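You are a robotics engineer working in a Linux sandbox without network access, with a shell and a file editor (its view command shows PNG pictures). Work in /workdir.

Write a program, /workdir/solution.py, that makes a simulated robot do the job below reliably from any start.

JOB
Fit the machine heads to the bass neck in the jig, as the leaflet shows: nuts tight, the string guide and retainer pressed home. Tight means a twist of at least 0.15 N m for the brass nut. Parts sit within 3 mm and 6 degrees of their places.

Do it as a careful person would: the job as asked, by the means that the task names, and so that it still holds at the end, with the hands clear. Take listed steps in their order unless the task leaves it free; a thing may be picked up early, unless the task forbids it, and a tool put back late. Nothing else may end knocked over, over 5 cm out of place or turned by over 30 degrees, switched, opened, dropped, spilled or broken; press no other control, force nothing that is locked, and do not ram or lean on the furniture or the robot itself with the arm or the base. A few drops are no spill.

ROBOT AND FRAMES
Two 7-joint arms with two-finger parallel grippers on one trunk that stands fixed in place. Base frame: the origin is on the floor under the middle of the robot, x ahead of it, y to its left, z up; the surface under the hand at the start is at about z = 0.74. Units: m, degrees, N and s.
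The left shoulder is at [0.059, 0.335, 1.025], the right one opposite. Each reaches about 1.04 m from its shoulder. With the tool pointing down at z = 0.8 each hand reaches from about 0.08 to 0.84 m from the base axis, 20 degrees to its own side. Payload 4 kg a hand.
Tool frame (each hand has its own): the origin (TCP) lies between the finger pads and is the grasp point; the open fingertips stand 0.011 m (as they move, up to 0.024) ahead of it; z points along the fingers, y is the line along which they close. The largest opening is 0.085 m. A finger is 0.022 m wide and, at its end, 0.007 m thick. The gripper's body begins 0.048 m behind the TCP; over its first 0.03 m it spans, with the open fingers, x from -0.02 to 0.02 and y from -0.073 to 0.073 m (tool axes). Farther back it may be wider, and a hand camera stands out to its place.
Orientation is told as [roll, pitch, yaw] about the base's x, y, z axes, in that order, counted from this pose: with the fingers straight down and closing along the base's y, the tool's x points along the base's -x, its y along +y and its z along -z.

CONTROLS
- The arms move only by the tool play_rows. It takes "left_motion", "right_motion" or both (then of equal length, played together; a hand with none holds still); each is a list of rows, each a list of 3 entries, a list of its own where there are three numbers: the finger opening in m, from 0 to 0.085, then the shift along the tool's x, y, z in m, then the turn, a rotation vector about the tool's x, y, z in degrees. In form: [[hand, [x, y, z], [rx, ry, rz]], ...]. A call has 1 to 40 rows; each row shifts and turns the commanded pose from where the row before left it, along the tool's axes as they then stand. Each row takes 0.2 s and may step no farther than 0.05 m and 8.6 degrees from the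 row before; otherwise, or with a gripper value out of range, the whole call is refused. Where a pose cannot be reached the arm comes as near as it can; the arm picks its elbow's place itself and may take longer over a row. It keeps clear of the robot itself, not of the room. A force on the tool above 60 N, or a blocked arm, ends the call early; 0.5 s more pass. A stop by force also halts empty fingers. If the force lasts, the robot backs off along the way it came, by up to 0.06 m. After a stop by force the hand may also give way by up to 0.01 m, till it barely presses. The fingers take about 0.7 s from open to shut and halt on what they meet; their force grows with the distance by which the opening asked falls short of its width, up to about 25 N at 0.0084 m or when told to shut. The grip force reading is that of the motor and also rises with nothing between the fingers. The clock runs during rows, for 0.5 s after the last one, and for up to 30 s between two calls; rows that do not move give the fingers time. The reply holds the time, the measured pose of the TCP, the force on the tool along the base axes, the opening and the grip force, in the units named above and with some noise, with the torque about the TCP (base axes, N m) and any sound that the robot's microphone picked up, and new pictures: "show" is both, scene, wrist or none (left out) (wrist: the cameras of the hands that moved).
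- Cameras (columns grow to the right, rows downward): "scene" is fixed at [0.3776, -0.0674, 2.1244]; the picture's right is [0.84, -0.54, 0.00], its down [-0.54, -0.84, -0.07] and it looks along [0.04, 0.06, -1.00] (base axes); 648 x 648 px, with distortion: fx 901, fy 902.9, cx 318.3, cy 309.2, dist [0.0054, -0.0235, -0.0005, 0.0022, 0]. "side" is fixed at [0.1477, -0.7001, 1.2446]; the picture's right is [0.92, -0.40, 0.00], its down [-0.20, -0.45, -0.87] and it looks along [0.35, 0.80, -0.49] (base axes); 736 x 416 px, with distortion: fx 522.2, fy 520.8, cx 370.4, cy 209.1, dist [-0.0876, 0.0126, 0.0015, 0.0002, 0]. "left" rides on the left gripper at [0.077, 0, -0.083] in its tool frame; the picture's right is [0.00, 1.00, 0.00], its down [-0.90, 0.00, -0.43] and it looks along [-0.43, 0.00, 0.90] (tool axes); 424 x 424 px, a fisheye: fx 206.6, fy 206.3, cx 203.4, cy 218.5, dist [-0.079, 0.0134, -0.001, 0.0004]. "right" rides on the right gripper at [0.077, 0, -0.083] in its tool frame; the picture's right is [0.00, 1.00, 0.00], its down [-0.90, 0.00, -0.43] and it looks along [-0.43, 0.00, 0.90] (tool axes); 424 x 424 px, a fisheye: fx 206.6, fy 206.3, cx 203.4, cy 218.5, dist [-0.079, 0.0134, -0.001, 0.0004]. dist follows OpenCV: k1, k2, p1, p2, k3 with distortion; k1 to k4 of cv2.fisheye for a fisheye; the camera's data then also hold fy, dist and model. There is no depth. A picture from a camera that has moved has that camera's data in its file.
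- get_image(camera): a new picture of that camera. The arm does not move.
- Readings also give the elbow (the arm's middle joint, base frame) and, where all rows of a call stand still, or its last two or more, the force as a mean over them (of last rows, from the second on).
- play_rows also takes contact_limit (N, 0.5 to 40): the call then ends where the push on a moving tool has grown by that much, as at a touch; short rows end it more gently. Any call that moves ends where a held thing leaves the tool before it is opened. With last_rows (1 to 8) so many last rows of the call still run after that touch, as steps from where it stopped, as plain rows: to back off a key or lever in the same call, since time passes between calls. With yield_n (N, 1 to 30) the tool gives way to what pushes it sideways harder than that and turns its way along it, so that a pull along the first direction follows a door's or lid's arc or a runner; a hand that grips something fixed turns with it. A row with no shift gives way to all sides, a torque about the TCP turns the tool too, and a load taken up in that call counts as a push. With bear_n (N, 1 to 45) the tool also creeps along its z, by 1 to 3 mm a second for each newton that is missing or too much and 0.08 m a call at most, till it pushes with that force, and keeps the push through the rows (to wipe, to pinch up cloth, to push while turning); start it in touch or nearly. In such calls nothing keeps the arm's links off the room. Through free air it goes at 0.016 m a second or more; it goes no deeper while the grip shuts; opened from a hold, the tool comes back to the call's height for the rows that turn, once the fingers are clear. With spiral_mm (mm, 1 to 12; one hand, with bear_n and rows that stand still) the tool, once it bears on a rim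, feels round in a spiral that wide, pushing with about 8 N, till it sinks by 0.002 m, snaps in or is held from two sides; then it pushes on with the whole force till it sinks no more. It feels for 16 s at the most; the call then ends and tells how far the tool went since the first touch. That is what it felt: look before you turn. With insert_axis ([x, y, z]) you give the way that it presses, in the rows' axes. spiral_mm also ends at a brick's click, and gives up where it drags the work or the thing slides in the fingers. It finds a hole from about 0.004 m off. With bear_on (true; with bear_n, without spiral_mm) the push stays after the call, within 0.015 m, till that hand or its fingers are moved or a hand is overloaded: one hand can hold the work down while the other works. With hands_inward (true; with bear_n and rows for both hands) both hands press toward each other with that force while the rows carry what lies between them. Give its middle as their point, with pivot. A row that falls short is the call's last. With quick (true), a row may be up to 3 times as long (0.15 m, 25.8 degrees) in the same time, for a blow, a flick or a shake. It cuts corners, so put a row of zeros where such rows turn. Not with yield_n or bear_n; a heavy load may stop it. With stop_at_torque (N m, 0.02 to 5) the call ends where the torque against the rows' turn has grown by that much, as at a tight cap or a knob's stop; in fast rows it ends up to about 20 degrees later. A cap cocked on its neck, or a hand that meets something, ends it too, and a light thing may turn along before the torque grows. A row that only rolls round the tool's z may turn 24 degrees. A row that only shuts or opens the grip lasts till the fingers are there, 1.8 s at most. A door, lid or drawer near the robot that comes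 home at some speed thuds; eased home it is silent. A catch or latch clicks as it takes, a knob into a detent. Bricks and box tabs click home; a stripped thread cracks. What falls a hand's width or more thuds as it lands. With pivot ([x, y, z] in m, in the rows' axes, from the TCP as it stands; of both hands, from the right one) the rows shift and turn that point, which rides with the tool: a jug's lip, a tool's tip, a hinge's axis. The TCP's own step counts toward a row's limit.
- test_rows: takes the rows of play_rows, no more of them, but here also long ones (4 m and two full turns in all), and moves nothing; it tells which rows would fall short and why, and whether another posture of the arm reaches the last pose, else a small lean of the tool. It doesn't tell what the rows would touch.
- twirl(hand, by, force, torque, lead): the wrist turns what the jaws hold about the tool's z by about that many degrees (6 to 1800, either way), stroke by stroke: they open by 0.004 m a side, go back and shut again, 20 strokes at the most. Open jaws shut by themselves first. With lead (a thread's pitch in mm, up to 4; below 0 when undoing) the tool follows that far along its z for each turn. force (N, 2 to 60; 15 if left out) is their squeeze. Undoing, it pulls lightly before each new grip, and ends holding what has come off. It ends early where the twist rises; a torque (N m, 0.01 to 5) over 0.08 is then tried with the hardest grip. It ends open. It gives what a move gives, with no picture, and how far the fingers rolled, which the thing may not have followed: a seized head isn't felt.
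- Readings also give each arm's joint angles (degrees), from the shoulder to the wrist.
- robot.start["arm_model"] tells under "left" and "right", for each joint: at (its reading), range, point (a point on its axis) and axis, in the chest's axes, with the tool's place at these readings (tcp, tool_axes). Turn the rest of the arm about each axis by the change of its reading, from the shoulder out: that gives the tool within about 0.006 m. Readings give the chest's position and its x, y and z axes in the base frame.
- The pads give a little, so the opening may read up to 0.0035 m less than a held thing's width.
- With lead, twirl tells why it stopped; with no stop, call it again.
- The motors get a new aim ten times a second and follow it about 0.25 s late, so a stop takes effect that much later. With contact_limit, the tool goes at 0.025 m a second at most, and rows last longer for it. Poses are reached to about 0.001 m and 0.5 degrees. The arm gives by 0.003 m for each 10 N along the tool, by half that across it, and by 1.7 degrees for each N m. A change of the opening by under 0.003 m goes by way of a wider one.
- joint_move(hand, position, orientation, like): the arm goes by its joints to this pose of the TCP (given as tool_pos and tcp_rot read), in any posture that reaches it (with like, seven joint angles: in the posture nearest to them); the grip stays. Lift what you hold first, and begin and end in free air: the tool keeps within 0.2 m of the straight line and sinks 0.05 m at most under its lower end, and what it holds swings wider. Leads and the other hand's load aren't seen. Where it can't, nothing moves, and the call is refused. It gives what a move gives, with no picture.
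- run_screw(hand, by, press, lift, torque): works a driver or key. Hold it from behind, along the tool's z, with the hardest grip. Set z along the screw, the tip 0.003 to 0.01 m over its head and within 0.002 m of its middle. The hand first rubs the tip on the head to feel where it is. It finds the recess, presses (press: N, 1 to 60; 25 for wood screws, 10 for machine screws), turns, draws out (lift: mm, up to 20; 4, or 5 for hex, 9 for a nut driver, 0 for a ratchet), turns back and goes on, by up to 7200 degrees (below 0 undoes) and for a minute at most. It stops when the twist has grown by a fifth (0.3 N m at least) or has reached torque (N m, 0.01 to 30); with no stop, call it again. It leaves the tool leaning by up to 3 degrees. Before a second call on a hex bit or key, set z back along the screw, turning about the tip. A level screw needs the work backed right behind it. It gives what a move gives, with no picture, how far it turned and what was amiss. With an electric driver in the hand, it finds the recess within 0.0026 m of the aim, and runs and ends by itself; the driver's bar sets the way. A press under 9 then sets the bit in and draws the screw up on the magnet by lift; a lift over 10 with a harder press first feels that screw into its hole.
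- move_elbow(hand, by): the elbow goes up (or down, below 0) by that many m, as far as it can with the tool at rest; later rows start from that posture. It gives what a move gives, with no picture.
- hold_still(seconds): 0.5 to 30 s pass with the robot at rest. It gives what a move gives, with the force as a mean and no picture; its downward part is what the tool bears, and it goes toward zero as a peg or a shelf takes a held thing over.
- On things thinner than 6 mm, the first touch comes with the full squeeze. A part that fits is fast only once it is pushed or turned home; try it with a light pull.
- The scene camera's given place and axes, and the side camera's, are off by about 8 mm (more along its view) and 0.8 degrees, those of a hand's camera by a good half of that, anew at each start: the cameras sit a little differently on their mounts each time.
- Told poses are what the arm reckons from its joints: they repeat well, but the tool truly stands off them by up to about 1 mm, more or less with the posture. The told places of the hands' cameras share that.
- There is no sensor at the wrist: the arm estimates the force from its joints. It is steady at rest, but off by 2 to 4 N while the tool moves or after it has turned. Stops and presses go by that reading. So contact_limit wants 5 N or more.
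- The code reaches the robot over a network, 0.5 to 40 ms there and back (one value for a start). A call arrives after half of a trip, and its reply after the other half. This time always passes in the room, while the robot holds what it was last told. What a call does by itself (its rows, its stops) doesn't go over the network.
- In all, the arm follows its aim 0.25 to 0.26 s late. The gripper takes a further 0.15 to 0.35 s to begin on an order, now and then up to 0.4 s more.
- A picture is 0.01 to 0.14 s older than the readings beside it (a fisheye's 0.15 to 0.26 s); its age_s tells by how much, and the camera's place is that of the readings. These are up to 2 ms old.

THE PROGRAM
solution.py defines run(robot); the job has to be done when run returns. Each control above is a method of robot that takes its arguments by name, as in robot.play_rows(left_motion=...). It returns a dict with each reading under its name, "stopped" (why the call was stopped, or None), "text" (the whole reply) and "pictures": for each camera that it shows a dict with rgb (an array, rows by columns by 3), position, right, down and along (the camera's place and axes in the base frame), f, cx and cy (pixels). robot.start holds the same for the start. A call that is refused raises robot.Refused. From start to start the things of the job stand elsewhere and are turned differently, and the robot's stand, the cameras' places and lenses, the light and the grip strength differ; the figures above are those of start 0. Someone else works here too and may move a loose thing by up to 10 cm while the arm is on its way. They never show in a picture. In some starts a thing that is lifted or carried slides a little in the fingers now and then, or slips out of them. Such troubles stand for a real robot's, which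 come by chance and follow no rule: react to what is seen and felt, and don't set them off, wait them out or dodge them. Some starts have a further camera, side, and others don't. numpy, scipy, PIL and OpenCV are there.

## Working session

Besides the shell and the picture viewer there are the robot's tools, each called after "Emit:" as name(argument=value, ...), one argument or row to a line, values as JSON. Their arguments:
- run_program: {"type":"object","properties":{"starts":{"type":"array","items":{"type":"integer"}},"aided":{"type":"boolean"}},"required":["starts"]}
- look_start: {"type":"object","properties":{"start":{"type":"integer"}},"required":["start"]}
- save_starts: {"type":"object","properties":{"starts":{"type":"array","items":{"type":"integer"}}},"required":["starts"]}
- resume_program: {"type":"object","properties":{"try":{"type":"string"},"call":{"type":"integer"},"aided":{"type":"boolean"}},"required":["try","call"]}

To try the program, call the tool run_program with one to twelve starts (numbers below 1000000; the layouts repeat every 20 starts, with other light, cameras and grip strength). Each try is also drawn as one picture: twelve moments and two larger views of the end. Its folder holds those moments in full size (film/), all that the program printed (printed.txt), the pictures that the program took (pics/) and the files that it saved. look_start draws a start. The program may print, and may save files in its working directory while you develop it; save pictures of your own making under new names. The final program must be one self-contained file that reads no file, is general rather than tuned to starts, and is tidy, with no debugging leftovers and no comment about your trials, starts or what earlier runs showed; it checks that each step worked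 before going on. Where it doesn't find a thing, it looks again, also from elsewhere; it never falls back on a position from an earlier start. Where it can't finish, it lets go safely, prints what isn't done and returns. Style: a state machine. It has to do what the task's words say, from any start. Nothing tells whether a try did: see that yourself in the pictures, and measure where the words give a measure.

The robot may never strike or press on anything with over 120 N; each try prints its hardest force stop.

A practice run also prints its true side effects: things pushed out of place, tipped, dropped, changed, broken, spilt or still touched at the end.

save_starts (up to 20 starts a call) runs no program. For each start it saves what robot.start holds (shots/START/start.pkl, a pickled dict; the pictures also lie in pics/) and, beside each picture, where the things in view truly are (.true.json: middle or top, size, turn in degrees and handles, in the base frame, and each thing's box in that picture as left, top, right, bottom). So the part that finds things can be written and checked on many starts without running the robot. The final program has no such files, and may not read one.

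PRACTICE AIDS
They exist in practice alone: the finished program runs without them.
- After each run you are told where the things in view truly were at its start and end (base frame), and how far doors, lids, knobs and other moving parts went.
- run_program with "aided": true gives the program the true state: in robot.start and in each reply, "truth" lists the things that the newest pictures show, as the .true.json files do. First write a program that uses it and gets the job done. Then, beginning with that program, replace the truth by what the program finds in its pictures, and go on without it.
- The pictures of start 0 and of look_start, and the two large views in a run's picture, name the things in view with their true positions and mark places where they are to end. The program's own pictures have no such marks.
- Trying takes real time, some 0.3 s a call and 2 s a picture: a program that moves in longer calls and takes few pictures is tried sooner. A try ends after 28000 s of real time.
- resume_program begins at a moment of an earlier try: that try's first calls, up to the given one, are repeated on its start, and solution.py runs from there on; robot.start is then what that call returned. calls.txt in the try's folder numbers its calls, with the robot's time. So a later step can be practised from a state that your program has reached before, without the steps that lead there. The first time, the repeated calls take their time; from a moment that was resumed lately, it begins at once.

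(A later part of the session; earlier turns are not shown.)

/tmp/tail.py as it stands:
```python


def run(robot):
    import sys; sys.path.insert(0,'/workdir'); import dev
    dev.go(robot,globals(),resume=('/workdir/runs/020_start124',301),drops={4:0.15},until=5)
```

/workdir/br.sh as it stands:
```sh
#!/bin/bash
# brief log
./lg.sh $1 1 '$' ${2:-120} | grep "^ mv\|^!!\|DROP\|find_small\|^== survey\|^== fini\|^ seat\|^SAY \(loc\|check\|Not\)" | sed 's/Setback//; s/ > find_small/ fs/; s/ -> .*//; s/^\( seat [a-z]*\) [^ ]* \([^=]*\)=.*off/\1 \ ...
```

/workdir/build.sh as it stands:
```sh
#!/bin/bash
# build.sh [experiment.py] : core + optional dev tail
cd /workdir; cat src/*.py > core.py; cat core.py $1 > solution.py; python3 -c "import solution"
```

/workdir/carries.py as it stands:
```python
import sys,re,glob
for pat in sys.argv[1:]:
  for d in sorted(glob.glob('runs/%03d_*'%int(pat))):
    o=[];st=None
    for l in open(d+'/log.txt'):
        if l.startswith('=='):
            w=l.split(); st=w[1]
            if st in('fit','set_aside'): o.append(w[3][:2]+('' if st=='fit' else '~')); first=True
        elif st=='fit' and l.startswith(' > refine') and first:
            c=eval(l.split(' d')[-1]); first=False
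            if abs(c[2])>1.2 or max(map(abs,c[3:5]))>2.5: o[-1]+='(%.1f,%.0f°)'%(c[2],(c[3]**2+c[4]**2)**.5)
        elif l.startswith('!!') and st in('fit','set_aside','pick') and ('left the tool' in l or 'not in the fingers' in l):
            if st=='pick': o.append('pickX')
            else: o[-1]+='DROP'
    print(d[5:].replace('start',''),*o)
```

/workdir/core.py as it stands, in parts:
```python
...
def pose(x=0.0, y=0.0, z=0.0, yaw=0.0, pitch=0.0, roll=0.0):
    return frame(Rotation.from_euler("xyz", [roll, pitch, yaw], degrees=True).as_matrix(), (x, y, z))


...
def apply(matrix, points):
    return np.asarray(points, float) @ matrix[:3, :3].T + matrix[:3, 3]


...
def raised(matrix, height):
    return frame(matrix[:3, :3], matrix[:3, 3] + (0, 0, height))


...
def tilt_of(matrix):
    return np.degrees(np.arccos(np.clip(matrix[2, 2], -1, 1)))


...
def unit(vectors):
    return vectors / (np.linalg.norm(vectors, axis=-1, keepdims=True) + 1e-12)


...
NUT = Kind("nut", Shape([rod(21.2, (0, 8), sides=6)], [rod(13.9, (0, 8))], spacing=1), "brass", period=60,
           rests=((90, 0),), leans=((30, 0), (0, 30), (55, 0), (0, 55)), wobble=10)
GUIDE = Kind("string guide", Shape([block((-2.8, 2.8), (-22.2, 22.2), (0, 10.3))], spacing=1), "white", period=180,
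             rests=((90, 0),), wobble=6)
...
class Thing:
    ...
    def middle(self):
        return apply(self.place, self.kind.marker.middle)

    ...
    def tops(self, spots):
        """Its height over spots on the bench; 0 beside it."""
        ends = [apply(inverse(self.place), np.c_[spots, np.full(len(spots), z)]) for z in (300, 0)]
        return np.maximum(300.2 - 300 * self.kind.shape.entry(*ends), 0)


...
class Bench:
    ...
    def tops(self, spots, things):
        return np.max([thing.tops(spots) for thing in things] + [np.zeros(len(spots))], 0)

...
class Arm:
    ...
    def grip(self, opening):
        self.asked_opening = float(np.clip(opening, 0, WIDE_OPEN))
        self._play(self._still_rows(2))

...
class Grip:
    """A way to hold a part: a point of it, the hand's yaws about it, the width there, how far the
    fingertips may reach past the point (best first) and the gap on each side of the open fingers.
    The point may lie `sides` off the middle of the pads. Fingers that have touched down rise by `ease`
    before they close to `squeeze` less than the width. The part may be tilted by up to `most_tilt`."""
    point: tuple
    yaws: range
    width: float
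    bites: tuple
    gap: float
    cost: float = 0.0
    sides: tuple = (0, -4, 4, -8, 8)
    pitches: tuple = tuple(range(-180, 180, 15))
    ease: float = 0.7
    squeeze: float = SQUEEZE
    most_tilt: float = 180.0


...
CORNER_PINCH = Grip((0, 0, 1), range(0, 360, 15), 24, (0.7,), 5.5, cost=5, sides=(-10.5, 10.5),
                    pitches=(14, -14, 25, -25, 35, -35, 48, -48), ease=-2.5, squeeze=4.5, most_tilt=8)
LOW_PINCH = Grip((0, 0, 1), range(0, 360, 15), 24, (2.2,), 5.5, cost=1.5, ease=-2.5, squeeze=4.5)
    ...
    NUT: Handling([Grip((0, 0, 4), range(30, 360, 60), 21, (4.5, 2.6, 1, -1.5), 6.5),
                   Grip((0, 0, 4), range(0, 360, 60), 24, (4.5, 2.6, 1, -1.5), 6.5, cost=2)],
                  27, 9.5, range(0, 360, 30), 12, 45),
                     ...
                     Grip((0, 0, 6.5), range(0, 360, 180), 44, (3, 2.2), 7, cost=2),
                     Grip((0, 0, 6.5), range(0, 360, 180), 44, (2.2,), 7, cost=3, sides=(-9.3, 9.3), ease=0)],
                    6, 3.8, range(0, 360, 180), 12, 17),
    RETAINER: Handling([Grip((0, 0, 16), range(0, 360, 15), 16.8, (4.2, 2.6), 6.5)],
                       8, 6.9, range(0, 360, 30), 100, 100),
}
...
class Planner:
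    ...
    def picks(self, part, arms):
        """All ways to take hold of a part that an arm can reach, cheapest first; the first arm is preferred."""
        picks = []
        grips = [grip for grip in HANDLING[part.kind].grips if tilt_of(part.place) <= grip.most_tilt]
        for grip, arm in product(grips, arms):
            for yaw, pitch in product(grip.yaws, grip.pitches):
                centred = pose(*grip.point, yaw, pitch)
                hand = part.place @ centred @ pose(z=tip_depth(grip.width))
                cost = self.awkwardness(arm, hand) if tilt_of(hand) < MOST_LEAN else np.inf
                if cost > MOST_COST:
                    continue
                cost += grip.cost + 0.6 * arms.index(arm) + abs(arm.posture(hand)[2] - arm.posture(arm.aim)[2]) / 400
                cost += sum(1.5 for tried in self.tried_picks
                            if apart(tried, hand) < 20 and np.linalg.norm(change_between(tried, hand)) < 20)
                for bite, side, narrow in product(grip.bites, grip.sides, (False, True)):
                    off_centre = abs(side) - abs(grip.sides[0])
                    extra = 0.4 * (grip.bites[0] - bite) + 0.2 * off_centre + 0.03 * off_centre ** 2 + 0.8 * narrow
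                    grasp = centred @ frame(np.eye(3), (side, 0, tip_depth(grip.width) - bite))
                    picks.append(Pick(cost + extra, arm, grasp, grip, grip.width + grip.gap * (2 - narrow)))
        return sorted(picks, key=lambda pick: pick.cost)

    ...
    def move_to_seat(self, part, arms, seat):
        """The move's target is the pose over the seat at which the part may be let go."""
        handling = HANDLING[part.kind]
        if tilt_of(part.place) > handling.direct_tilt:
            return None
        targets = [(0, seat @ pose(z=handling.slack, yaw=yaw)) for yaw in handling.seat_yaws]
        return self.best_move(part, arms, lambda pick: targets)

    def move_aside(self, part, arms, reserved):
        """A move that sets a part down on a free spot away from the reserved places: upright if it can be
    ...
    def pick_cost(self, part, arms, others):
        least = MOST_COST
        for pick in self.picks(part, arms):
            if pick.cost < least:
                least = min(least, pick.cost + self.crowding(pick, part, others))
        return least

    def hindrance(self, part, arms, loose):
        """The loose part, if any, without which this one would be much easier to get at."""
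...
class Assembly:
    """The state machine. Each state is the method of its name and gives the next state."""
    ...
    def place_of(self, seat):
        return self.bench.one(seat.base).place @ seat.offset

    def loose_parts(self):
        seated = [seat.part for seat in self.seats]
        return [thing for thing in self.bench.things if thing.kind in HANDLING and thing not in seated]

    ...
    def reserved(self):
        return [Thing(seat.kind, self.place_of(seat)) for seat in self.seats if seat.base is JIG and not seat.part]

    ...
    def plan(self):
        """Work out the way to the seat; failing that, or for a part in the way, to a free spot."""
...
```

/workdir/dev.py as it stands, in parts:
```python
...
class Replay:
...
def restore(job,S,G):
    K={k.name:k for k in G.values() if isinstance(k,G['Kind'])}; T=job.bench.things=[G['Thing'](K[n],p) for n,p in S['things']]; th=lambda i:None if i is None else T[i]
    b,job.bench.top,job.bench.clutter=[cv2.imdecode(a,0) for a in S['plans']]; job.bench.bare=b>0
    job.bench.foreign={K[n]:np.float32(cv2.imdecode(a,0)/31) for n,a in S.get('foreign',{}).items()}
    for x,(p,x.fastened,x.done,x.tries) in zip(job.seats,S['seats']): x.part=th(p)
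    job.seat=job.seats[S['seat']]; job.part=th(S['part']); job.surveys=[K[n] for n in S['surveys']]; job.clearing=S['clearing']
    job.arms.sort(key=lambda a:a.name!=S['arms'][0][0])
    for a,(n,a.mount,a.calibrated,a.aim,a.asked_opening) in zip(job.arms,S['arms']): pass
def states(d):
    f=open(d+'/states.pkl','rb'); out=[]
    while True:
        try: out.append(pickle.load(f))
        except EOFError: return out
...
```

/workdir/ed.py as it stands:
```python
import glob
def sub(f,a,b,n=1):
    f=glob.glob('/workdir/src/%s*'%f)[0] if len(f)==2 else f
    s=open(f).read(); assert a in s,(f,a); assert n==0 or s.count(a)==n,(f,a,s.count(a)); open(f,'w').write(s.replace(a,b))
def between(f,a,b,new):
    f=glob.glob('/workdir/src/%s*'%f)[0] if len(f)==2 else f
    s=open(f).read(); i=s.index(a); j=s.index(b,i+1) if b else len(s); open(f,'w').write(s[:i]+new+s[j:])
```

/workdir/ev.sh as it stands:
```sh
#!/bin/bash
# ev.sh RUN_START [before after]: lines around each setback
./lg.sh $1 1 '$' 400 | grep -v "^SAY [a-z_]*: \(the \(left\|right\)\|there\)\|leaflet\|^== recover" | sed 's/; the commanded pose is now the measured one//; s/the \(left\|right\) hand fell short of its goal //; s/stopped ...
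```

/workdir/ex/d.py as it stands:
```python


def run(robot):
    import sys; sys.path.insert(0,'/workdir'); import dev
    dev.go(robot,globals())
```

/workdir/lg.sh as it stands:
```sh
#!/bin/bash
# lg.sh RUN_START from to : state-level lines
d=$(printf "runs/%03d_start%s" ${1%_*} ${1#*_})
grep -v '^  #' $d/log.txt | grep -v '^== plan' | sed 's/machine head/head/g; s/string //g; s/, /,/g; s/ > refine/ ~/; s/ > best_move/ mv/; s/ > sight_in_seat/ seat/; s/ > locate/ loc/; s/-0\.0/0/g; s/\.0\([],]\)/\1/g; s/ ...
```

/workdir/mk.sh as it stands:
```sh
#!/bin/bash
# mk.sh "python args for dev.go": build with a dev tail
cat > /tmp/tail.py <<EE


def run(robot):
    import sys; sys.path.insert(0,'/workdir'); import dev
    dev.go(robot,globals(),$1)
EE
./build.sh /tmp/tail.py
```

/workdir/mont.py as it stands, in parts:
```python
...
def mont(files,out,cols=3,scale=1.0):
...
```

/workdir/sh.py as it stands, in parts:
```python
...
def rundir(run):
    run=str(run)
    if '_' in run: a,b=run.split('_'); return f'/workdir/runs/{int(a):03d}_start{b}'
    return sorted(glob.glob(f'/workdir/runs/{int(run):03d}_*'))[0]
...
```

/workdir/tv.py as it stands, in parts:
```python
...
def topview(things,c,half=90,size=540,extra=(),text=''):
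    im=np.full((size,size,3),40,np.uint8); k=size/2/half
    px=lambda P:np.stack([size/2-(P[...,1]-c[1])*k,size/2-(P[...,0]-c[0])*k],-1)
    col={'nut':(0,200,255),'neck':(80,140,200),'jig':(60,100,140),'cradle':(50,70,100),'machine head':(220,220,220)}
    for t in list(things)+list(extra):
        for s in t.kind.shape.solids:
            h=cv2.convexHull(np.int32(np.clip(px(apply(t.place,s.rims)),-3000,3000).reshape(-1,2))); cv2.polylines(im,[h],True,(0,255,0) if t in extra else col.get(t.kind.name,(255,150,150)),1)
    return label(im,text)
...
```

View /workdir/v/a.png

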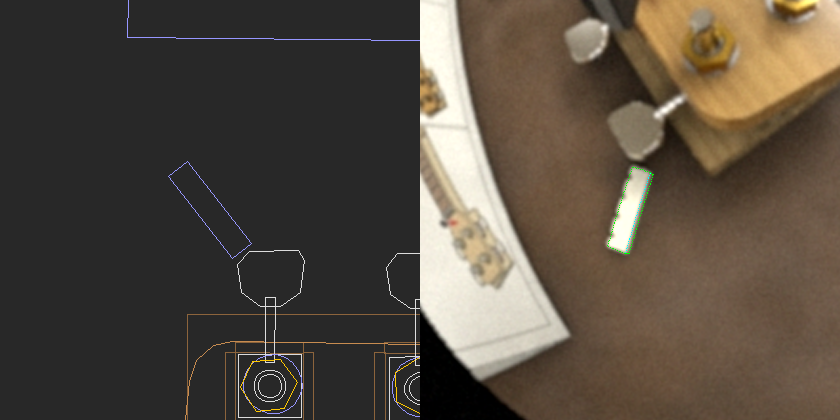

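```bash
cd /workdir && cat > /tmp/e.py <<'EOF'
from ed import *
sub('60','''    before they close to `squeeze` less than the width. The part may be tilted by up to `most_tilt`."""''','''    before they close to `squeeze` less than the width. The part's tilt must lie within `tilts`. With a
    `roll` of 90 the fingers close on its top and bottom."""''')
sub('60','''    most_tilt: float = 180.0
''','''    tilts: tuple = (0, 180)
    roll: float = 0.0
''')
sub('60','squeeze=4.5, most_tilt=8)','squeeze=4.5, tilts=(0, 8))')
sub('60','if tilt_of(part.place) <= grip.most_tilt]','if grip.tilts[0] <= tilt_of(part.place) <= grip.tilts[1]]')
sub('60','centred = pose(*grip.point, yaw, pitch)','centred = pose(*grip.point, roll=grip.roll) @ pose(yaw=yaw, pitch=pitch)')
sub('60','''                   Grip((0, 0, 4), range(0, 360, 60), 24, (4.5, 2.6, 1, -1.5), 6.5, cost=2)],''','''                   Grip((0, 0, 4), range(0, 360, 60), 24, (4.5, 2.6, 1, -1.5), 6.5, cost=2),
                   Grip((0, 0, 4), range(0, 360, 180), 8, (2, -3), 8, cost=3, tilts=(60, 120), roll=90)],''')
sub('60','''sides=(-9.3, 9.3), ease=0)],
''','''sides=(-9.3, 9.3), ease=0)]
                    + [Grip((0, y, 5.1), range(0, 360, 180), 10.3, (2.2,), 7, abs(y) / 10, tilts=(45, 135), roll=90)
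                       for y in (0, -13, 13)],
''')
EOF
python3 - < /tmp/e.py; ./build.sh ex/d.py; cat > drp.py <<'EOF'
"""Drop parts near where they were picked in recorded runs and count the cases without a plan."""
from tv import *
import sys,dev,core,collections
rng=np.random.default_rng(int(sys.argv[1])); kinds=sys.argv[2].split(','); reps=int(sys.argv[3]); N=collections.Counter(); ims=[]
for run in sys.argv[4:]:
  d=rundir(run)
  for S in dev.states(d):
    if S['state']!='pick' or not any(k in S['things'][S['part']][0] for k in kinds): continue
    j=Assembly(dev.Replay(d)); dev.restore(j,S,vars(core)); part=j.part; K=part.kind; a=part.middle[:2]; b=j.place_of(j.seat)[:2,3]
    for rep in range(reps):
        rests=((0,0),)+K.rests+((180,0),)*(K is GUIDE)+((90,0),)*3*(K is GUIDE)+((0,0),)*2*(K is NUT)
        for t in range(200):
            tilt=rests[rng.integers(len(rests))]; xy=a+rng.uniform(0,60)*unit(b-a)+rng.normal(0,20,2); P=pose(*xy,0,rng.uniform(0,360),*tilt); pts=apply(P,K.shape.points)
            near=j.bench.near(np.r_[xy,10],100,part); tops=j.bench.tops(pts[:,:2],near)
            if np.ptp(tops)<0.5: break
        part.place=raised(P,tops[0]-pts[:,2].min()); t0=time.time()
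        m=(not j.clearing and j.planner.move_to_seat(part,j.arms,j.place_of(j.seat))) or j.planner.move_aside(part,j.arms,j.reserved()) or j.planner.hindrance(part,j.arms,j.loose_parts())
        N[K.name,bool(m)]+=1
        if not m: print(run,K.name,tilt,xy.round(),round(tops[0]),'pick %.0f'%j.planner.pick_cost(part,j.arms,j.bench.near(part.middle,200,part)),flush=True); ims.append(topview([t for t in j.bench.things if t is not part],part.middle,half=70,size=240,extra=[part],text=str(tilt)))
print(dict(N))
if ims: mont(ims[:10],'v/d%s.png'%sys.argv[1],5,1)
EOF
R="32_205 32_206 32_210 32_211 32_212 32_213"; (timeout 570 python3 drp.py 1 guide,retainer 5 $R > /tmp/a.txt 2>&1 & timeout 570 python3 drp.py 2 nut,washer 1 $R > /tmp/b.txt 2>&1; wait); cat /tmp/a.txt /tmp/b.txt
```

```text
32_205 string guide (180, 0) [484. 218.] 0 pick 26
32_205 string retainer (180, 0) [ 448. -119.] 0 pick 26
32_205 string retainer (90, 0) [ 434. -110.] 0 pick 26
32_210 string retainer (180, 0) [ 368. -364.] 0 pick 2
{('string guide', False): 1, ('string guide', True): 39, ('string retainer', True): 27, ('string retainer', False): 3}
{('nut', True): 36, ('washer', True): 24}
```

```bash
cd /workdir && ./mk.sh "resume=('/workdir/runs/032_start211',1029)"
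```

```text
(no output)
```

Emit:
resume_program(
  try="032_start211",
  call=1029,
  aided=true,
)

```text
start 211: the program ran to its end; ended at 1893 s after 135 calls; force stops 0; side effects: none; picture: runs/033_start211/film.png
truly, at the start (base frame, m): machine head middle [0.318, 0.091, 0.77], turned -180.0 degrees; machine head middle [0.398, 0.151, 0.77], turned 83.0 degrees; machine head middle [0.557, 0.192, 0.77], turned -89.0 degrees; machine head middle [0.425, 0.242, 0.77], turned -29.0 degrees; bass neck middle [0.392, -0.149, 0.774], turned -90.0 degrees; washer middle [0.636, -0.145, 0.758], turned -91.0 degrees; washer middle [0.636, -0.199, 0.758], turned -91.0 degrees; washer middle [0.635, -0.253, 0.758], turned -91.0 degrees; washer middle [0.634, -0.307, 0.758], turned -91.0 degrees; brass nut middle [0.636, -0.048, 0.744], turned 69.0 degrees; brass nut middle [0.707, -0.353, 0.744], turned -18.0 degrees; brass nut middle [0.468, -0.161, 0.744], turned 94.0 degrees; brass nut middle [0.527, -0.148, 0.756], turned -52.0 degrees; white string guide middle [0.635, 0.092, 0.745], turned -58.0 degrees; black string retainer middle [0.477, -0.312, 0.75], turned 89.0 degrees; green parts board middle [0.614, -0.264, 0.748], turned -91.0 degrees
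truly, at the end (base frame, m): machine head middle [0.489, 0.066, 0.782], turned -90.0 degrees; machine head middle [0.581, 0.065, 0.782], turned 90.0 degrees; machine head middle [0.581, 0.001, 0.782], turned 89.0 degrees; machine head middle [0.489, 0.002, 0.782], turned -92.0 degrees; bass neck middle [0.532, -0.146, 0.78], turned -91.0 degrees; washer middle [0.558, 0.001, 0.784], turned -158.0 degrees; washer middle [0.559, 0.065, 0.784], turned -76.0 degrees; washer middle [0.511, 0.002, 0.784], turned -127.0 degrees; washer middle [0.512, 0.065, 0.784], turned -69.0 degrees; brass nut middle [0.559, 0.001, 0.788], turned -28.0 degrees; brass nut middle [0.511, 0.066, 0.788], turned -38.0 degrees; brass nut middle [0.511, 0.001, 0.788], turned 34.0 degrees; brass nut middle [0.559, 0.066, 0.788], turned -115.0 degrees; white string guide middle [0.534, -0.065, 0.792], turned 89.0 degrees; black string retainer middle [0.534, -0.037, 0.785], turned -22.0 degrees; black power plug middle [0.512, 0.526, 0.746], turned -90.0 degrees
done 15 of 15; setbacks 0
```

```bash
cd /workdir && ./br.sh 33_211 150; grep -c "home_in" runs/032_start21[13]/log.txt; grep -h TWIST runs/032*/log.txt | awk '{print $4}' | sort -n | tr '\n' ' '
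```

```text
 mv left cost 0.5/15.8 w10/24 [634.8,90.8,24.8,37.9,0]
 fs guide [552,187.6,2.8,59.7,90] 0.61=0.84*0.72 err[-0.4,0.1,-0.2] t90
 mv left cost 7.0/12.9 w44/58 [561.7,204,20.7,59.6,60]
 fs guide [554.6,192.1,0,30,0] 0.52=0.71*0.73 err[0.6,0.1,0.2] t0
 mv left cost 0.2/0.7 w5/21 [554.7,191.8,27.6,119.8,0]
 seat guide 0.33 [0.1,-0.6,1.6,-1.8,0.3,-0.1]
 seat guide 0.50 [-0.3,0,0,0,0,0]
 mv right cost 0.1/0.4 w17/30 [477,-313.2,35.9,-0.1,0]
 seat retainer 0.33 [-0.5,-0.2,5.4,0.8,0.9,0.8]
 seat retainer 0.30 [-0.1,0.1,0,0,0,-0.8]
== finish None retainer #134 pic36 1889s
runs/032_start211/log.txt:220
runs/032_start213/log.txt:219
0.245 0.330 0.360 0.380 0.385 0.430 0.450 0.455 0.465 0.485 0.485 0.490 0.515 0.535 0.540 0.560 0.570 0.590 0.595 0.605 0.675 0.680 0.720 0.750 
```

```bash
cd /workdir && grep -oh "heard: [a-z ,]*" runs/03[23]*/log.txt | sort | uniq -c; ./build.sh ex/d.py
```

```text
      1 heard: pop
      7 heard: snap
      6 heard: snap 
      2 heard: thud 
```

Emit:
run_program(
  starts=[214,215,217,218,203,208,209,219,200,201],
  aided=true,
)

```text
start 214: the program ran to its end; ended at 1656 s after 1019 calls; force stops 0; side effects: none; picture: runs/034_start214/film.png
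truly, at the start (base frame, m): machine head middle [0.515, 0.272, 0.77], turned -99.0 degrees; machine head middle [0.534, -0.015, 0.77], turned 81.0 degrees; machine head middle [0.33, 0.284, 0.77], turned -163.0 degrees; machine head middle [0.536, 0.123, 0.77], turned -159.0 degrees; bass neck middle [0.256, -0.081, 0.774], turned -92.0 degrees; washer middle [0.554, -0.104, 0.758], turned -94.0 degrees; washer middle [0.551, -0.158, 0.758], turned -94.0 degrees; washer middle [0.547, -0.212, 0.758], turned -94.0 degrees; washer middle [0.544, -0.266, 0.758], turned -94.0 degrees; brass nut middle [0.352, -0.251, 0.744], turned 105.0 degrees; brass nut middle [0.451, -0.009, 0.756], turned 69.0 degrees; brass nut middle [0.545, -0.329, 0.754], turned 127.0 degrees; brass nut middle [0.367, -0.349, 0.744], turned 164.0 degrees; white string guide middle [0.418, 0.237, 0.745], turned 115.0 degrees; black string retainer middle [0.381, -0.06, 0.75], turned -155.0 degrees; neck leaflet middle [0.691, -0.025, 0.873], turned -90.0 degrees
truly, at the end (base frame, m): machine head middle [0.389, 0.116, 0.782], turned -91.0 degrees; machine head middle [0.481, 0.05, 0.782], turned 88.0 degrees; machine head middle [0.389, 0.052, 0.782], turned -92.0 degrees; machine head middle [0.481, 0.115, 0.782], turned 89.0 degrees; bass neck middle [0.435, -0.096, 0.78], turned -90.0 degrees; washer middle [0.458, 0.051, 0.784], turned -118.0 degrees; washer middle [0.458, 0.115, 0.784], turned -80.0 degrees; washer middle [0.411, 0.051, 0.784], turned -72.0 degrees; washer middle [0.411, 0.115, 0.784], turned -66.0 degrees; brass nut middle [0.459, 0.115, 0.788], turned 41.0 degrees; brass nut middle [0.459, 0.051, 0.788], turned -74.0 degrees; brass nut middle [0.411, 0.051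, 0.788], turned 128.0 degrees; brass nut middle [0.411, 0.115, 0.788], turned 119.0 degrees; white string guide middle [0.435, -0.015, 0.792], turned 90.0 degrees; black string retainer middle [0.435, 0.013, 0.785], turned -156.0 degrees; black power plug middle [0.412, 0.494, 0.746], turned -90.0 degrees
done 15 of 15; setbacks 0

start 215: the program ran to its end; ended at 1663 s after 1004 calls; force stops 0; side effects: none; picture: runs/034_start215/film.png
truly, at the start (base frame, m): machine head middle [0.457, 0.294, 0.77], turned 9.0 degrees; machine head middle [0.543, 0.21, 0.77], turned 127.0 degrees; machine head middle [0.277, 0.195, 0.77], turned -139.0 degrees; machine head middle [0.29, 0.313, 0.77], turned -143.0 degrees; bass neck middle [0.288, -0.173, 0.774], turned -85.0 degrees; washer middle [0.556, -0.09, 0.758], turned -95.0 degrees; washer middle [0.551, -0.144, 0.758], turned -95.0 degrees; washer middle [0.546, -0.197, 0.758], turned -95.0 degrees; washer middle [0.541, -0.251, 0.758], turned -95.0 degrees; brass nut middle [0.575, 0.038, 0.744], turned -2.0 degrees; brass nut middle [0.407, -0.011, 0.751], turned -103.0 degrees; brass nut middle [0.523, 0.028, 0.744], turned -147.0 degrees; brass nut middle [0.494, -0.238, 0.754], turned -115.0 degrees; white string guide middle [0.7, 0.247, 0.745], turned -161.0 degrees; black string retainer middle [0.381, -0.278, 0.75], turned 153.0 degrees; green parts board middle [0.524, -0.207, 0.748], turned -95.0 degrees
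truly, at the end (base frame, m): machine head middle [0.389, 0.116, 0.782], turned -90.0 degrees; machine head middle [0.481, 0.05, 0.782], turned 88.0 degrees; machine head middle [0.481, 0.115, 0.782], turned 90.0 degrees; machine head middle [0.389, 0.052, 0.782], turned -92.0 degrees; bass neck middle [0.434, -0.096, 0.78], turned -91.0 degrees; washer middle [0.46, 0.051, 0.784], turned -68.0 degrees; washer middle [0.46, 0.116, 0.784], turned -70.0 degrees; washer middle [0.412, 0.051, 0.784], turned -82.0 degrees; washer middle [0.412, 0.115, 0.784], turned -64.0 degrees; brass nut middle [0.411, 0.051, 0.788], turned -85.0 degrees; brass nut middle [0.459, 0.115, 0.788], turned -105.0 degrees; brass nut middle [0.459, 0.051, 0.788], turned 73.0 degrees; brass nut middle [0.411, 0.115, 0.788], turned -141.0 degrees; white string guide middle [0.435, -0.016, 0.792], turned 89.0 degrees; black string retainer middle [0.435, 0.013, 0.785], turned 63.0 degrees; black power plug middle [0.412, 0.536, 0.746], turned -90.0 degrees
done 15 of 15; setbacks 0

start 217: the program ran to its end; ended at 1735 s after 1035 calls; force stops 0; side effects: none; picture: runs/034_start217/film.png
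truly, at the start (base frame, m): machine head middle [0.764, 0.324, 0.77], turned 37.0 degrees; machine head middle [0.561, 0.349, 0.77], turned -10.0 degrees; machine head middle [0.68, 0.175, 0.77], turned 62.0 degrees; machine head middle [0.432, 0.277, 0.77], turned 171.0 degrees; bass neck middle [0.421, -0.064, 0.774], turned -90.0 degrees; washer middle [0.701, -0.049, 0.758], turned -91.0 degrees; washer middle [0.7, -0.103, 0.758], turned -91.0 degrees; washer middle [0.699, -0.157, 0.758], turned -91.0 degrees; washer middle [0.699, -0.211, 0.758], turned -91.0 degrees; brass nut middle [0.612, 0.006, 0.751], turned 75.0 degrees; brass nut middle [0.705, -0.306, 0.754], turned 102.0 degrees; brass nut middle [0.59, -0.069, 0.756], turned 32.0 degrees; brass nut middle [0.505, -0.308, 0.744], turned 71.0 degrees; white string guide middle [0.496, 0.352, 0.745], turned -22.0 degrees; black string retainer middle [0.526, -0.101, 0.75], turned -178.0 degrees; cork neck cradle middle [0.421, -0.063, 0.751], turned -90.0 degrees
truly, at the end (base frame, m): machine head middle [0.539, 0.166, 0.782], turned -90.0 degrees; machine head middle [0.539, 0.102, 0.782], turned -90.0 degrees; machine head middle [0.631, 0.1, 0.782], turned 88.0 degrees; machine head middle [0.631, 0.164, 0.782], turned 90.0 degrees; bass neck middle [0.581, -0.046, 0.78], turned -91.0 degrees; washer middle [0.609, 0.101, 0.784], turned -112.0 degrees; washer middle [0.61, 0.165, 0.784], turned -130.0 degrees; washer middle [0.56, 0.102, 0.784], turned -110.0 degrees; washer middle [0.562, 0.166, 0.784], turned -69.0 degrees; brass nut middle [0.609, 0.165, 0.788], turned 32.0 degrees; brass nut middle [0.561, 0.165, 0.788], turned 121.0 degrees; brass nut middle [0.609, 0.101, 0.788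], turned 7.0 degrees; brass nut middle [0.561, 0.101, 0.788], turned 56.0 degrees; white string guide middle [0.583, 0.035, 0.792], turned -92.0 degrees; black string retainer middle [0.584, 0.063, 0.785], turned -178.0 degrees; red patch plug middle [0.56, 0.504, 0.747], turned -90.0 degrees
done 15 of 15; setbacks 2

start 218: the program ran to its end; ended at 1024 s after 595 calls; force stops 0; side effects: none; picture: runs/034_start218/film.png
truly, at the start (base frame, m): machine head middle [0.552, 0.096, 0.77], turned -154.0 degrees; machine head middle [0.448, 0.056, 0.77], turned 130.0 degrees; machine head middle [0.591, 0.205, 0.77], turned -94.0 degrees; machine head middle [0.683, -0.029, 0.77], turned -19.0 degrees; bass neck middle [0.411, -0.262, 0.774], turned -87.0 degrees; washer middle [0.706, -0.17, 0.758], turned -90.0 degrees; washer middle [0.706, -0.224, 0.758], turned -90.0 degrees; washer middle [0.706, -0.278, 0.758], turned -90.0 degrees; washer middle [0.706, -0.332, 0.758], turned -90.0 degrees; brass nut middle [0.666, -0.472, 0.744], turned -145.0 degrees; brass nut middle [0.612, -0.198, 0.751], turned 175.0 degrees; brass nut middle [0.558, -0.439, 0.744], turned 109.0 degrees; brass nut middle [0.502, -0.206, 0.744], turned 151.0 degrees; white string guide middle [0.682, 0.163, 0.745], turned -95.0 degrees; black string retainer middle [0.518, -0.301, 0.75], turned -37.0 degrees; cork neck cradle middle [0.411, -0.261, 0.751], turned -87.0 degrees
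truly, at the end (base frame, m): machine head middle [0.631, 0.015, 0.782], turned 90.0 degrees; machine head middle [0.54, -0.048, 0.782], turned -90.0 degrees; machine head middle [0.539, 0.016, 0.782], turned -90.0 degrees; machine head middle [0.631, -0.049, 0.782], turned 90.0 degrees; bass neck middle [0.585, -0.196, 0.78], turned -90.0 degrees; washer middle [0.609, -0.048, 0.784], turned -78.0 degrees; washer middle [0.609, 0.015, 0.784], turned -65.0 degrees; washer middle [0.561, -0.048, 0.784], turned -47.0 degrees; washer middle [0.562, 0.015, 0.789], turned -63.0 degrees; brass nut middle [0.666, -0.472, 0.744], turned -145.0 degrees; brass nut middle [0.438, 0.068, 0.744], turned -120.0 degrees; brass nut middle [0.507, 0.109, 0.744], turned -180.0 degrees; brass nut middle [0.502, -0.206, 0.744], turned 151.0 degrees; white string guide middle [0.682, 0.163, 0.745], turned -95.0 degrees; black string retainer middle [0.518, -0.301, 0.75], turned -37.0 degrees; red patch plug middle [0.56, 0.557, 0.747], turned -90.0 degrees
done 8 of 15; setbacks 2

start 203: the program ran to its end; ended at 1717 s after 1043 calls; force stops 0; side effects: none; picture: runs/034_start203/film.png
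truly, at the start (base frame, m): machine head middle [0.328, 0.325, 0.77], turned 19.0 degrees; machine head middle [0.449, 0.195, 0.77], turned -50.0 degrees; machine head middle [0.503, 0.321, 0.77], turned 137.0 degrees; machine head middle [0.56, 0.176, 0.77], turned -94.0 degrees; bass neck middle [0.331, -0.079, 0.774], turned -87.0 degrees; washer middle [0.606, -0.07, 0.758], turned -90.0 degrees; washer middle [0.606, -0.124, 0.758], turned -90.0 degrees; washer middle [0.606, -0.178, 0.758], turned -90.0 degrees; washer middle [0.606, -0.232, 0.758], turned -90.0 degrees; brass nut middle [0.487, -0.004, 0.756], turned -164.0 degrees; brass nut middle [0.736, -0.291, 0.744], turned 66.0 degrees; brass nut middle [0.402, -0.149, 0.744], turned -69.0 degrees; brass nut middle [0.612, -0.372, 0.744], turned -5.0 degrees; white string guide middle [0.669, 0.316, 0.745], turned 176.0 degrees; black string retainer middle [0.49, -0.309, 0.75], turned -100.0 degrees; green parts board middle [0.585, -0.19, 0.748], turned -90.0 degrees
truly, at the end (base frame, m): machine head middle [0.439, 0.116, 0.782], turned -91.0 degrees; machine head middle [0.531, 0.115, 0.782], turned 89.0 degrees; machine head middle [0.439, 0.052, 0.782], turned -92.0 degrees; machine head middle [0.531, 0.05, 0.782], turned 88.0 degrees; bass neck middle [0.484, -0.096, 0.78], turned -91.0 degrees; washer middle [0.509, 0.052, 0.784], turned 117.0 degrees; washer middle [0.509, 0.115, 0.784], turned -78.0 degrees; washer middle [0.46, 0.051, 0.784], turned -87.0 degrees; washer middle [0.462, 0.115, 0.784], turned -66.0 degrees; brass nut middle [0.509, 0.051, 0.788], turned 95.0 degrees; brass nut middle [0.461, 0.051, 0.788], turned 40.0 degrees; brass nut middle [0.509, 0.115,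 0.788], turned -129.0 degrees; brass nut middle [0.461, 0.115, 0.788], turned -21.0 degrees; white string guide middle [0.485, -0.015, 0.792], turned 89.0 degrees; black string retainer middle [0.485, 0.013, 0.785], turned -73.0 degrees; black power plug middle [0.462, 0.536, 0.746], turned -90.0 degrees
done 15 of 15; setbacks 0

start 208: the program ran to its end; ended at 1709 s after 1028 calls; force stops 0; side effects: none; picture: runs/034_start208/film.png
truly, at the start (base frame, m): machine head middle [0.595, 0.147, 0.77], turned 34.0 degrees; machine head middle [0.441, 0.215, 0.77], turned 123.0 degrees; machine head middle [0.548, 0.301, 0.77], turned -154.0 degrees; machine head middle [0.39, 0.328, 0.77], turned -73.0 degrees; bass neck middle [0.333, -0.101, 0.774], turned -86.0 degrees; washer middle [0.604, -0.069, 0.758], turned -91.0 degrees; washer middle [0.603, -0.123, 0.758], turned -91.0 degrees; washer middle [0.602, -0.177, 0.758], turned -91.0 degrees; washer middle [0.602, -0.231, 0.758], turned -91.0 degrees; brass nut middle [0.505, -0.314, 0.744], turned 65.0 degrees; brass nut middle [0.497, -0.033, 0.756], turned 111.0 degrees; brass nut middle [0.564, -0.013, 0.744], turned 1.0 degrees; brass nut middle [0.448, -0.067, 0.744], turned -17.0 degrees; white string guide middle [0.301, 0.294, 0.745], turned 78.0 degrees; black string retainer middle [0.42, -0.147, 0.75], turned -155.0 degrees; green parts board middle [0.581, -0.189, 0.748], turned -91.0 degrees
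truly, at the end (base frame, m): machine head middle [0.531, 0.05, 0.782], turned 88.0 degrees; machine head middle [0.531, 0.115, 0.782], turned 90.0 degrees; machine head middle [0.439, 0.052, 0.782], turned -90.0 degrees; machine head middle [0.439, 0.115, 0.782], turned -90.0 degrees; bass neck middle [0.485, -0.096, 0.78], turned -90.0 degrees; washer middle [0.508, 0.051, 0.784], turned 165.0 degrees; washer middle [0.509, 0.115, 0.784], turned 163.0 degrees; washer middle [0.461, 0.051, 0.784], turned -58.0 degrees; washer middle [0.462, 0.115, 0.784], turned 95.0 degrees; brass nut middle [0.461, 0.051, 0.788], turned 28.0 degrees; brass nut middle [0.461, 0.115, 0.788], turned 62.0 degrees; brass nut middle [0.509, 0.051, 0.788], turned -63.0 degrees; brass nut middle [0.509, 0.116, 0.788], turned -33.0 degrees; white string guide middle [0.486, -0.016, 0.792], turned 90.0 degrees; black string retainer middle [0.486, 0.013, 0.785], turned -156.0 degrees; black power plug middle [0.462, 0.536, 0.746], turned -90.0 degrees
done 15 of 15; setbacks 1

start 209: the program ran to its end; ended at 1634 s after 1009 calls; force stops 0; side effects: none; picture: runs/034_start209/film.png
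truly, at the start (base frame, m): machine head middle [0.34, 0.171, 0.77], turned -96.0 degrees; machine head middle [0.438, 0.141, 0.77], turned 173.0 degrees; machine head middle [0.504, 0.207, 0.77], turned 11.0 degrees; machine head middle [0.617, 0.216, 0.77], turned -115.0 degrees; bass neck middle [0.317, -0.224, 0.774], turned -92.0 degrees; washer middle [0.606, -0.17, 0.758], turned -90.0 degrees; washer middle [0.606, -0.224, 0.758], turned -90.0 degrees; washer middle [0.606, -0.278, 0.758], turned -90.0 degrees; washer middle [0.606, -0.332, 0.758], turned -90.0 degrees; brass nut middle [0.564, -0.101, 0.744], turned -109.0 degrees; brass nut middle [0.649, -0.463, 0.744], turned 143.0 degrees; brass nut middle [0.416, -0.418, 0.744], turned 91.0 degrees; brass nut middle [0.413, -0.222, 0.744], turned 8.0 degrees; white string guide middle [0.394, 0.019, 0.745], turned -165.0 degrees; black string retainer middle [0.461, -0.409, 0.75], turned 121.0 degrees; cork neck cradle middle [0.317, -0.223, 0.751], turned -92.0 degrees
truly, at the end (base frame, m): machine head middle [0.531, 0.014, 0.782], turned 88.0 degrees; machine head middle [0.531, -0.05, 0.782], turned 88.0 degrees; machine head middle [0.439, -0.048, 0.782], turned -90.0 degrees; machine head middle [0.439, 0.016, 0.782], turned -90.0 degrees; bass neck middle [0.483, -0.196, 0.78], turned -91.0 degrees; washer middle [0.508, -0.049, 0.784], turned -1.0 degrees; washer middle [0.509, 0.015, 0.784], turned -62.0 degrees; washer middle [0.461, -0.049, 0.784], turned -100.0 degrees; washer middle [0.461, 0.016, 0.784], turned -170.0 degrees; brass nut middle [0.509, -0.049, 0.788], turned 158.0 degrees; brass nut middle [0.461, 0.016, 0.788], turned 165.0 degrees; brass nut middle [0.461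, -0.048, 0.788], turned 64.0 degrees; brass nut middle [0.509, 0.015, 0.788], turned -45.0 degrees; white string guide middle [0.484, -0.116, 0.792], turned -91.0 degrees; black string retainer middle [0.485, -0.087, 0.785], turned 95.0 degrees; black power plug middle [0.462, 0.518, 0.746], turned -90.0 degrees
done 15 of 15; setbacks 1

start 219: the program ran to its end; ended at 1826 s after 1077 calls; force stops 0; side effects: none; picture: runs/034_start219/film.png
truly, at the start (base frame, m): machine head middle [0.347, 0.329, 0.77], turned 125.0 degrees; machine head middle [0.308, 0.211, 0.77], turned 154.0 degrees; machine head middle [0.518, 0.262, 0.77], turned -89.0 degrees; machine head middle [0.425, 0.242, 0.77], turned -146.0 degrees; bass neck middle [0.293, -0.15, 0.774], turned -103.0 degrees; washer middle [0.556, -0.02, 0.758], turned -90.0 degrees; washer middle [0.556, -0.074, 0.758], turned -90.0 degrees; washer middle [0.556, -0.128, 0.758], turned -90.0 degrees; washer middle [0.556, -0.182, 0.758], turned -90.0 degrees; brass nut middle [0.485, -0.261, 0.75], turned 98.0 degrees; brass nut middle [0.624, -0.323, 0.744], turned 64.0 degrees; brass nut middle [0.426, 0.04, 0.756], turned 16.0 degrees; brass nut middle [0.469, -0.13, 0.744], turned -57.0 degrees; white string guide middle [0.522, 0.037, 0.745], turned 138.0 degrees; black string retainer middle [0.471, -0.051, 0.75], turned -47.0 degrees; green parts board middle [0.535, -0.14, 0.748], turned -90.0 degrees
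truly, at the end (base frame, m): machine head middle [0.389, 0.166, 0.782], turned -92.0 degrees; machine head middle [0.389, 0.102, 0.782], turned -92.0 degrees; machine head middle [0.481, 0.164, 0.782], turned 89.0 degrees; machine head middle [0.481, 0.1, 0.782], turned 88.0 degrees; bass neck middle [0.435, -0.046, 0.78], turned -90.0 degrees; washer middle [0.459, 0.101, 0.784], turned -145.0 degrees; washer middle [0.46, 0.165, 0.784], turned 91.0 degrees; washer middle [0.412, 0.101, 0.784], turned -107.0 degrees; washer middle [0.412, 0.165, 0.784], turned 101.0 degrees; brass nut middle [0.411, 0.101, 0.788], turned -69.0 degrees; brass nut middle [0.411, 0.165, 0.788], turned 82.0 degrees; brass nut middle [0.459, 0.101, 0.788], turned -19.0 degrees; brass nut middle [0.459, 0.165, 0.788], turned -126.0 degrees; white string guide middle [0.435, 0.034, 0.792], turned 90.0 degrees; black string retainer middle [0.435, 0.063, 0.785], turned -49.0 degrees; black power plug middle [0.412, 0.544, 0.746], turned -90.0 degrees
done 15 of 15; setbacks 0

start 200: the program ran to its end; ended at 1682 s after 1019 calls; force stops 0; side effects: none; picture: runs/034_start200/film.png
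truly, at the start (base frame, m): machine head middle [0.595, 0.132, 0.77], turned -21.0 degrees; machine head middle [0.408, 0.398, 0.77], turned -63.0 degrees; machine head middle [0.328, 0.317, 0.77], turned -69.0 degrees; machine head middle [0.572, 0.298, 0.77], turned 4.0 degrees; bass neck middle [0.348, -0.079, 0.774], turned -88.0 degrees; washer middle [0.606, -0.02, 0.758], turned -90.0 degrees; washer middle [0.606, -0.074, 0.758], turned -90.0 degrees; washer middle [0.606, -0.128, 0.758], turned -90.0 degrees; washer middle [0.606, -0.182, 0.758], turned -90.0 degrees; brass nut middle [0.433, 0.037, 0.744], turned -41.0 degrees; brass nut middle [0.277, 0.015, 0.744], turned 16.0 degrees; brass nut middle [0.482, -0.306, 0.744], turned -165.0 degrees; brass nut middle [0.434, -0.176, 0.744], turned -39.0 degrees; white string guide middle [0.584, 0.042, 0.745], turned 131.0 degrees; black string retainer middle [0.426, -0.067, 0.75], turned 38.0 degrees; green parts board middle [0.585, -0.14, 0.748], turned -90.0 degrees
truly, at the end (base frame, m): machine head middle [0.531, 0.1, 0.782], turned 88.0 degrees; machine head middle [0.439, 0.166, 0.782], turned -91.0 degrees; machine head middle [0.439, 0.102, 0.782], turned -92.0 degrees; machine head middle [0.531, 0.164, 0.782], turned 89.0 degrees; bass neck middle [0.484, -0.046, 0.78], turned -91.0 degrees; washer middle [0.509, 0.101, 0.784], turned -8.0 degrees; washer middle [0.509, 0.165, 0.784], turned -144.0 degrees; washer middle [0.46, 0.101, 0.784], turned -79.0 degrees; washer middle [0.461, 0.166, 0.784], turned -99.0 degrees; brass nut middle [0.509, 0.101, 0.788], turned -103.0 degrees; brass nut middle [0.509, 0.165, 0.788], turned 20.0 degrees; brass nut middle [0.461, 0.165, 0.788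], turned 172.0 degrees; brass nut middle [0.461, 0.101, 0.788], turned -78.0 degrees; white string guide middle [0.485, 0.034, 0.792], turned 89.0 degrees; black string retainer middle [0.485, 0.063, 0.785], turned 38.0 degrees; black power plug middle [0.462, 0.544, 0.746], turned -90.0 degrees
done 15 of 15; setbacks 0

start 201: the program ran to its end; ended at 1555 s after 946 calls; force stops 0; side effects: none; picture: runs/034_start201/film.png
truly, at the start (base frame, m): machine head middle [0.367, 0.158, 0.77], turned -68.0 degrees; machine head middle [0.388, 0.065, 0.77], turned -179.0 degrees; machine head middle [0.764, 0.156, 0.77], turned 86.0 degrees; machine head middle [0.615, 0.094, 0.77], turned -45.0 degrees; bass neck middle [0.376, -0.239, 0.774], turned -92.0 degrees; washer middle [0.637, -0.179, 0.758], turned -86.0 degrees; washer middle [0.641, -0.233, 0.758], turned -86.0 degrees; washer middle [0.645, -0.287, 0.758], turned -86.0 degrees; washer middle [0.648, -0.341, 0.758], turned -86.0 degrees; brass nut middle [0.478, -0.285, 0.744], turned 150.0 degrees; brass nut middle [0.452, -0.209, 0.744], turned -14.0 degrees; brass nut middle [0.709, -0.444, 0.744], turned -60.0 degrees; brass nut middle [0.539, -0.444, 0.744], turned -35.0 degrees; white string guide middle [0.547, 0.273, 0.745], turned 98.0 degrees; black string retainer middle [0.588, -0.126, 0.75], turned 82.0 degrees; green parts board middle [0.624, -0.3, 0.748], turned -86.0 degrees
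truly, at the end (base frame, m): machine head middle [0.489, -0.048, 0.782], turned -92.0 degrees; machine head middle [0.581, 0.015, 0.782], turned 90.0 degrees; machine head middle [0.489, 0.016, 0.782], turned -91.0 degrees; machine head middle [0.581, -0.05, 0.782], turned 88.0 degrees; bass neck middle [0.534, -0.196, 0.78], turned -91.0 degrees; washer middle [0.559, -0.049, 0.784], turned -128.0 degrees; washer middle [0.559, 0.015, 0.784], turned -97.0 degrees; washer middle [0.511, -0.049, 0.784], turned -58.0 degrees; washer middle [0.511, 0.015, 0.784], turned -56.0 degrees; brass nut middle [0.511, -0.049, 0.788], turned 110.0 degrees; brass nut middle [0.559, -0.049, 0.788], turned -108.0 degrees; brass nut middle [0.511, 0.015, 0.788], turned -31.0 degrees; brass nut middle [0.559, 0.015, 0.788], turned -73.0 degrees; white string guide middle [0.535, -0.116, 0.792], turned 89.0 degrees; black string retainer middle [0.535, -0.087, 0.785], turned 81.0 degrees; red patch plug middle [0.51, 0.557, 0.747], turned -90.0 degrees
done 15 of 15; setbacks 0
```

```bash
cd /workdir; echo --- 218; ./ev.sh 34_218 6 4 140 | head -40; for r in 217 208 209; do echo "--- $r"; ./ev.sh 34_$r 2 2 140 | grep -v "All parts\|== finish\|seat retainer"; done;  python3 carries.py 34; grep -B2 -A1 "heard: pop" runs/03[234]*/log.txt | cut -c1-190
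```

```text
--- 218
== orient head0 None #0 pic0 0s
!! orient ('(out of reach)')
== orient head0 None #8 pic2 12s
 > find_large jig [573.7,-14.5,0,-90.2,0] 0.48=0.76*0.64
== calibrate head0 None #16 pic5 31s
 > fit_mount [584.9,-16.5,0,-90,0] [ 7.98 -5.59 -6.35 -0.1  -0.46  0.2 ] 0.83
--
== fit washer8 washer #398 pic115 681s
 ~ washer [562.4,16.1,79.5,89.5,1.4] 0.48=0.55*0.87 err[0.4,0.1,0.5] t1 d[0.1,-0.1,-0.2,-0.9,0.9,0]
 ~ neck [585.8,-16.6,28,-90.2,0] 0.26=0.36*0.71 err[0.1,2.1,0.5] t0 d[-0.1,-0.2,0,0,0,0]
== check washer8 washer #413 pic116 703s
 seat washer [561.5,15.3,47.8,-89.9,7.2] 0.12=0.37*0.48 err[-0.4,0.3,-0.3] t26 off[-0.5,-0.2,4.7,-1.8,7,0.4]
 seat washer [561.4,15.1,47.5,-89.7,15.5] 0.21=0.37*0.65 err[-0.4,0.2,-0.5] t26 off[-0.6,-0.4,4.5,-5.8,14.3,0.5]
!! check ('the washer does not sit right')
SAY check: the washer does not sit right
== locate washer8 washer #423 pic120 715s
 loc washer [561.7,14.9,48.4,41.2,26.7] 0.30=0.38*0.80 err[0,0.1,0.3] t26
 loc washer [561.5,15,48.1,0.6,25.9] 0.26=0.38*0.69 err[-0.1,0,0] t26
SAY locate: the washer is not where it was seen
== search washer8 washer #431 pic124 729s
 > find_small washer
== survey washer8 washer #439 pic128 739s
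 > find_small washer
--
 > find_small washer
== survey washer8 None #532 pic173 897s
 > find_small washer
== survey washer8 None #563 pic188 952s
 > find_small washer
== finish washer8 None #594 pic203 1006s
SAY Not done: washer,nut,nut,nut,nut,guide,retainer.
--- 217
== pick nut11 nut #656 pic136 1139s
 ~ nut [508,-308.1,0,11.1,0] 0.49=0.64*0.77 err[-46,-12.1,0] t0 d[3.1,0.8,0,0,0,0]
!! pick ('the nut is not in the fingers')
SAY pick: the nut is not in the fingers
== search nut11 nut #668 pic137 1156s
 > find_small nut [553.5,-297.4,0,6.2,0] 0.35=0.44*0.78 err[-0.5,-1.4,0] t0
--
== pick nut11 nut #680 pic143 1172s
 ~ nut [553.2,-297.2,0,126.7,0] 0.11=0.17*0.62 err[-0.8,-1.2,0] t0 d[-0.2,-0.3,0,0,0,0]
!! pick ('the nut is no longer between the fingers')
SAY pick: the nut is no longer between the fingers
== locate nut11 nut #684 pic144 1178s
 loc nut [553.6,-297,0,126.3,0] 0.42=0.62*0.84 err[-0.4,-1,0] t0
--
--- 208
== pick nut11 nut #680 pic141 1160s
 ~ nut [411.1,-62.9,0,0.1,0] 00=01*0.06 err[25.1,-56.9,0] t0 d[0,0,0,0,0,0]
!! pick ('the nut is no longer between the fingers')
SAY pick: the nut is no longer between the fingers
== locate nut11 nut #684 pic142 1166s
 loc nut [416.1,-75.6,6,-149.4,30.7] 0.00=0.00*0.06 err[29.1,-67.8,5.4] t0
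SAY locate: the nut is not where it was seen
== search nut11 nut #688 pic144 1170s
 > find_small nut [386.4,-5.9,0,-67.6,0] 0.56=0.72*0.79 err[0.4,0.1,0] t0
--
--- 209
== pick guide13 guide #914 pic152 1484s
 ~ guide [373.3,90.6,0,0.5,0] 0.57=0.65*0.88 err[0.3,-0.4,0.1] t0 d[0.2,-0.4,0,0,0,-0.2]
!! pick ('(the held thing left the tool)')
== search guide13 guide #925 pic153 1501s
 > find_small guide [374.2,91.1,0,0.6,0] 0.50=0.65*0.77 err[1.2,0.1,0.1] t0
--
034_200 he he he he nu~ nu~ ne wa wa wa wa nu nu nu nu gu re
034_201 he he(1.4,1°) he he nu~ ne wa wa wa wa nu nu nu nu(-0.1,3°) gu re
034_203 he he he he nu~ re~ ne wa wa wa wa nu nu nu nu gu re
034_208 he he he he nu~ nu~ nu~ ne wa wa wa wa nu nu(1.4,0°) nu nu gu re
034_209 he he he gu~ he re~ ne wa wa wa wa nu nu nu nu pickX gu re(-2.4,2°)
034_214 he he he he nu~ ne wa wa wa wa nu nu(-2.3,2°) nu nu(-2.8,2°) gu re
034_215 nu~ he he he he nu~ ne wa(-1.8,1°) wa(1.8,1°) wa wa nu nu nu nu gu re
034_217 he he(1.9,0°) he he nu~ nu~ ne wa wa wa wa nu nu pickX nu nu gu re
034_218 he he he he nu~ nu~ ne wa wa wa wa
034_219 he(-0.8,4°) he ne~ he he nu~ re~ nu~ nu~ ne(-1.5,2°) wa wa(2.3,2°) wa wa nu nu nu nu gu re
runs/032_start213/log.txt-  #935 1522s l fit/home_in/move [2] p[533.2,31.2,85.3] r[0.1,14.9,89.3] w44.0/36 F[-1,1,-1] M0.11 q[24,43,-1,88,-18,44,79] e592
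runs/032_start213/log.txt-  #936 1524s l fit/feel_to [9, 6.0] p[533.9,31.0,74.9] r[-0.4,15.0,89.1] w44.0/37 F[0,-1,2] M0.0 q[24,44,-2,89,-19,42,79] e588 heard: snap TOUCH
runs/032_start213/log.txt:  #937 1526s l fit/let_go/grip [2] p[533.9,31.0,74.9] r[-0.4,15.0,89.1] w58.1/0 F[-1,0,2] M0.09 q[24,44,-2,89,-19,42,79] e588 heard: pop
runs/032_start213/log.txt-  #938 1527s l let_go/withdraw/rise [3] p[533.4,30.8,107.2] r[-0.4,15.1,89.1] w58.1/0 F[0,-1,0] M-0.16 q[24,41,-2,88,-18,46,78] e603
```

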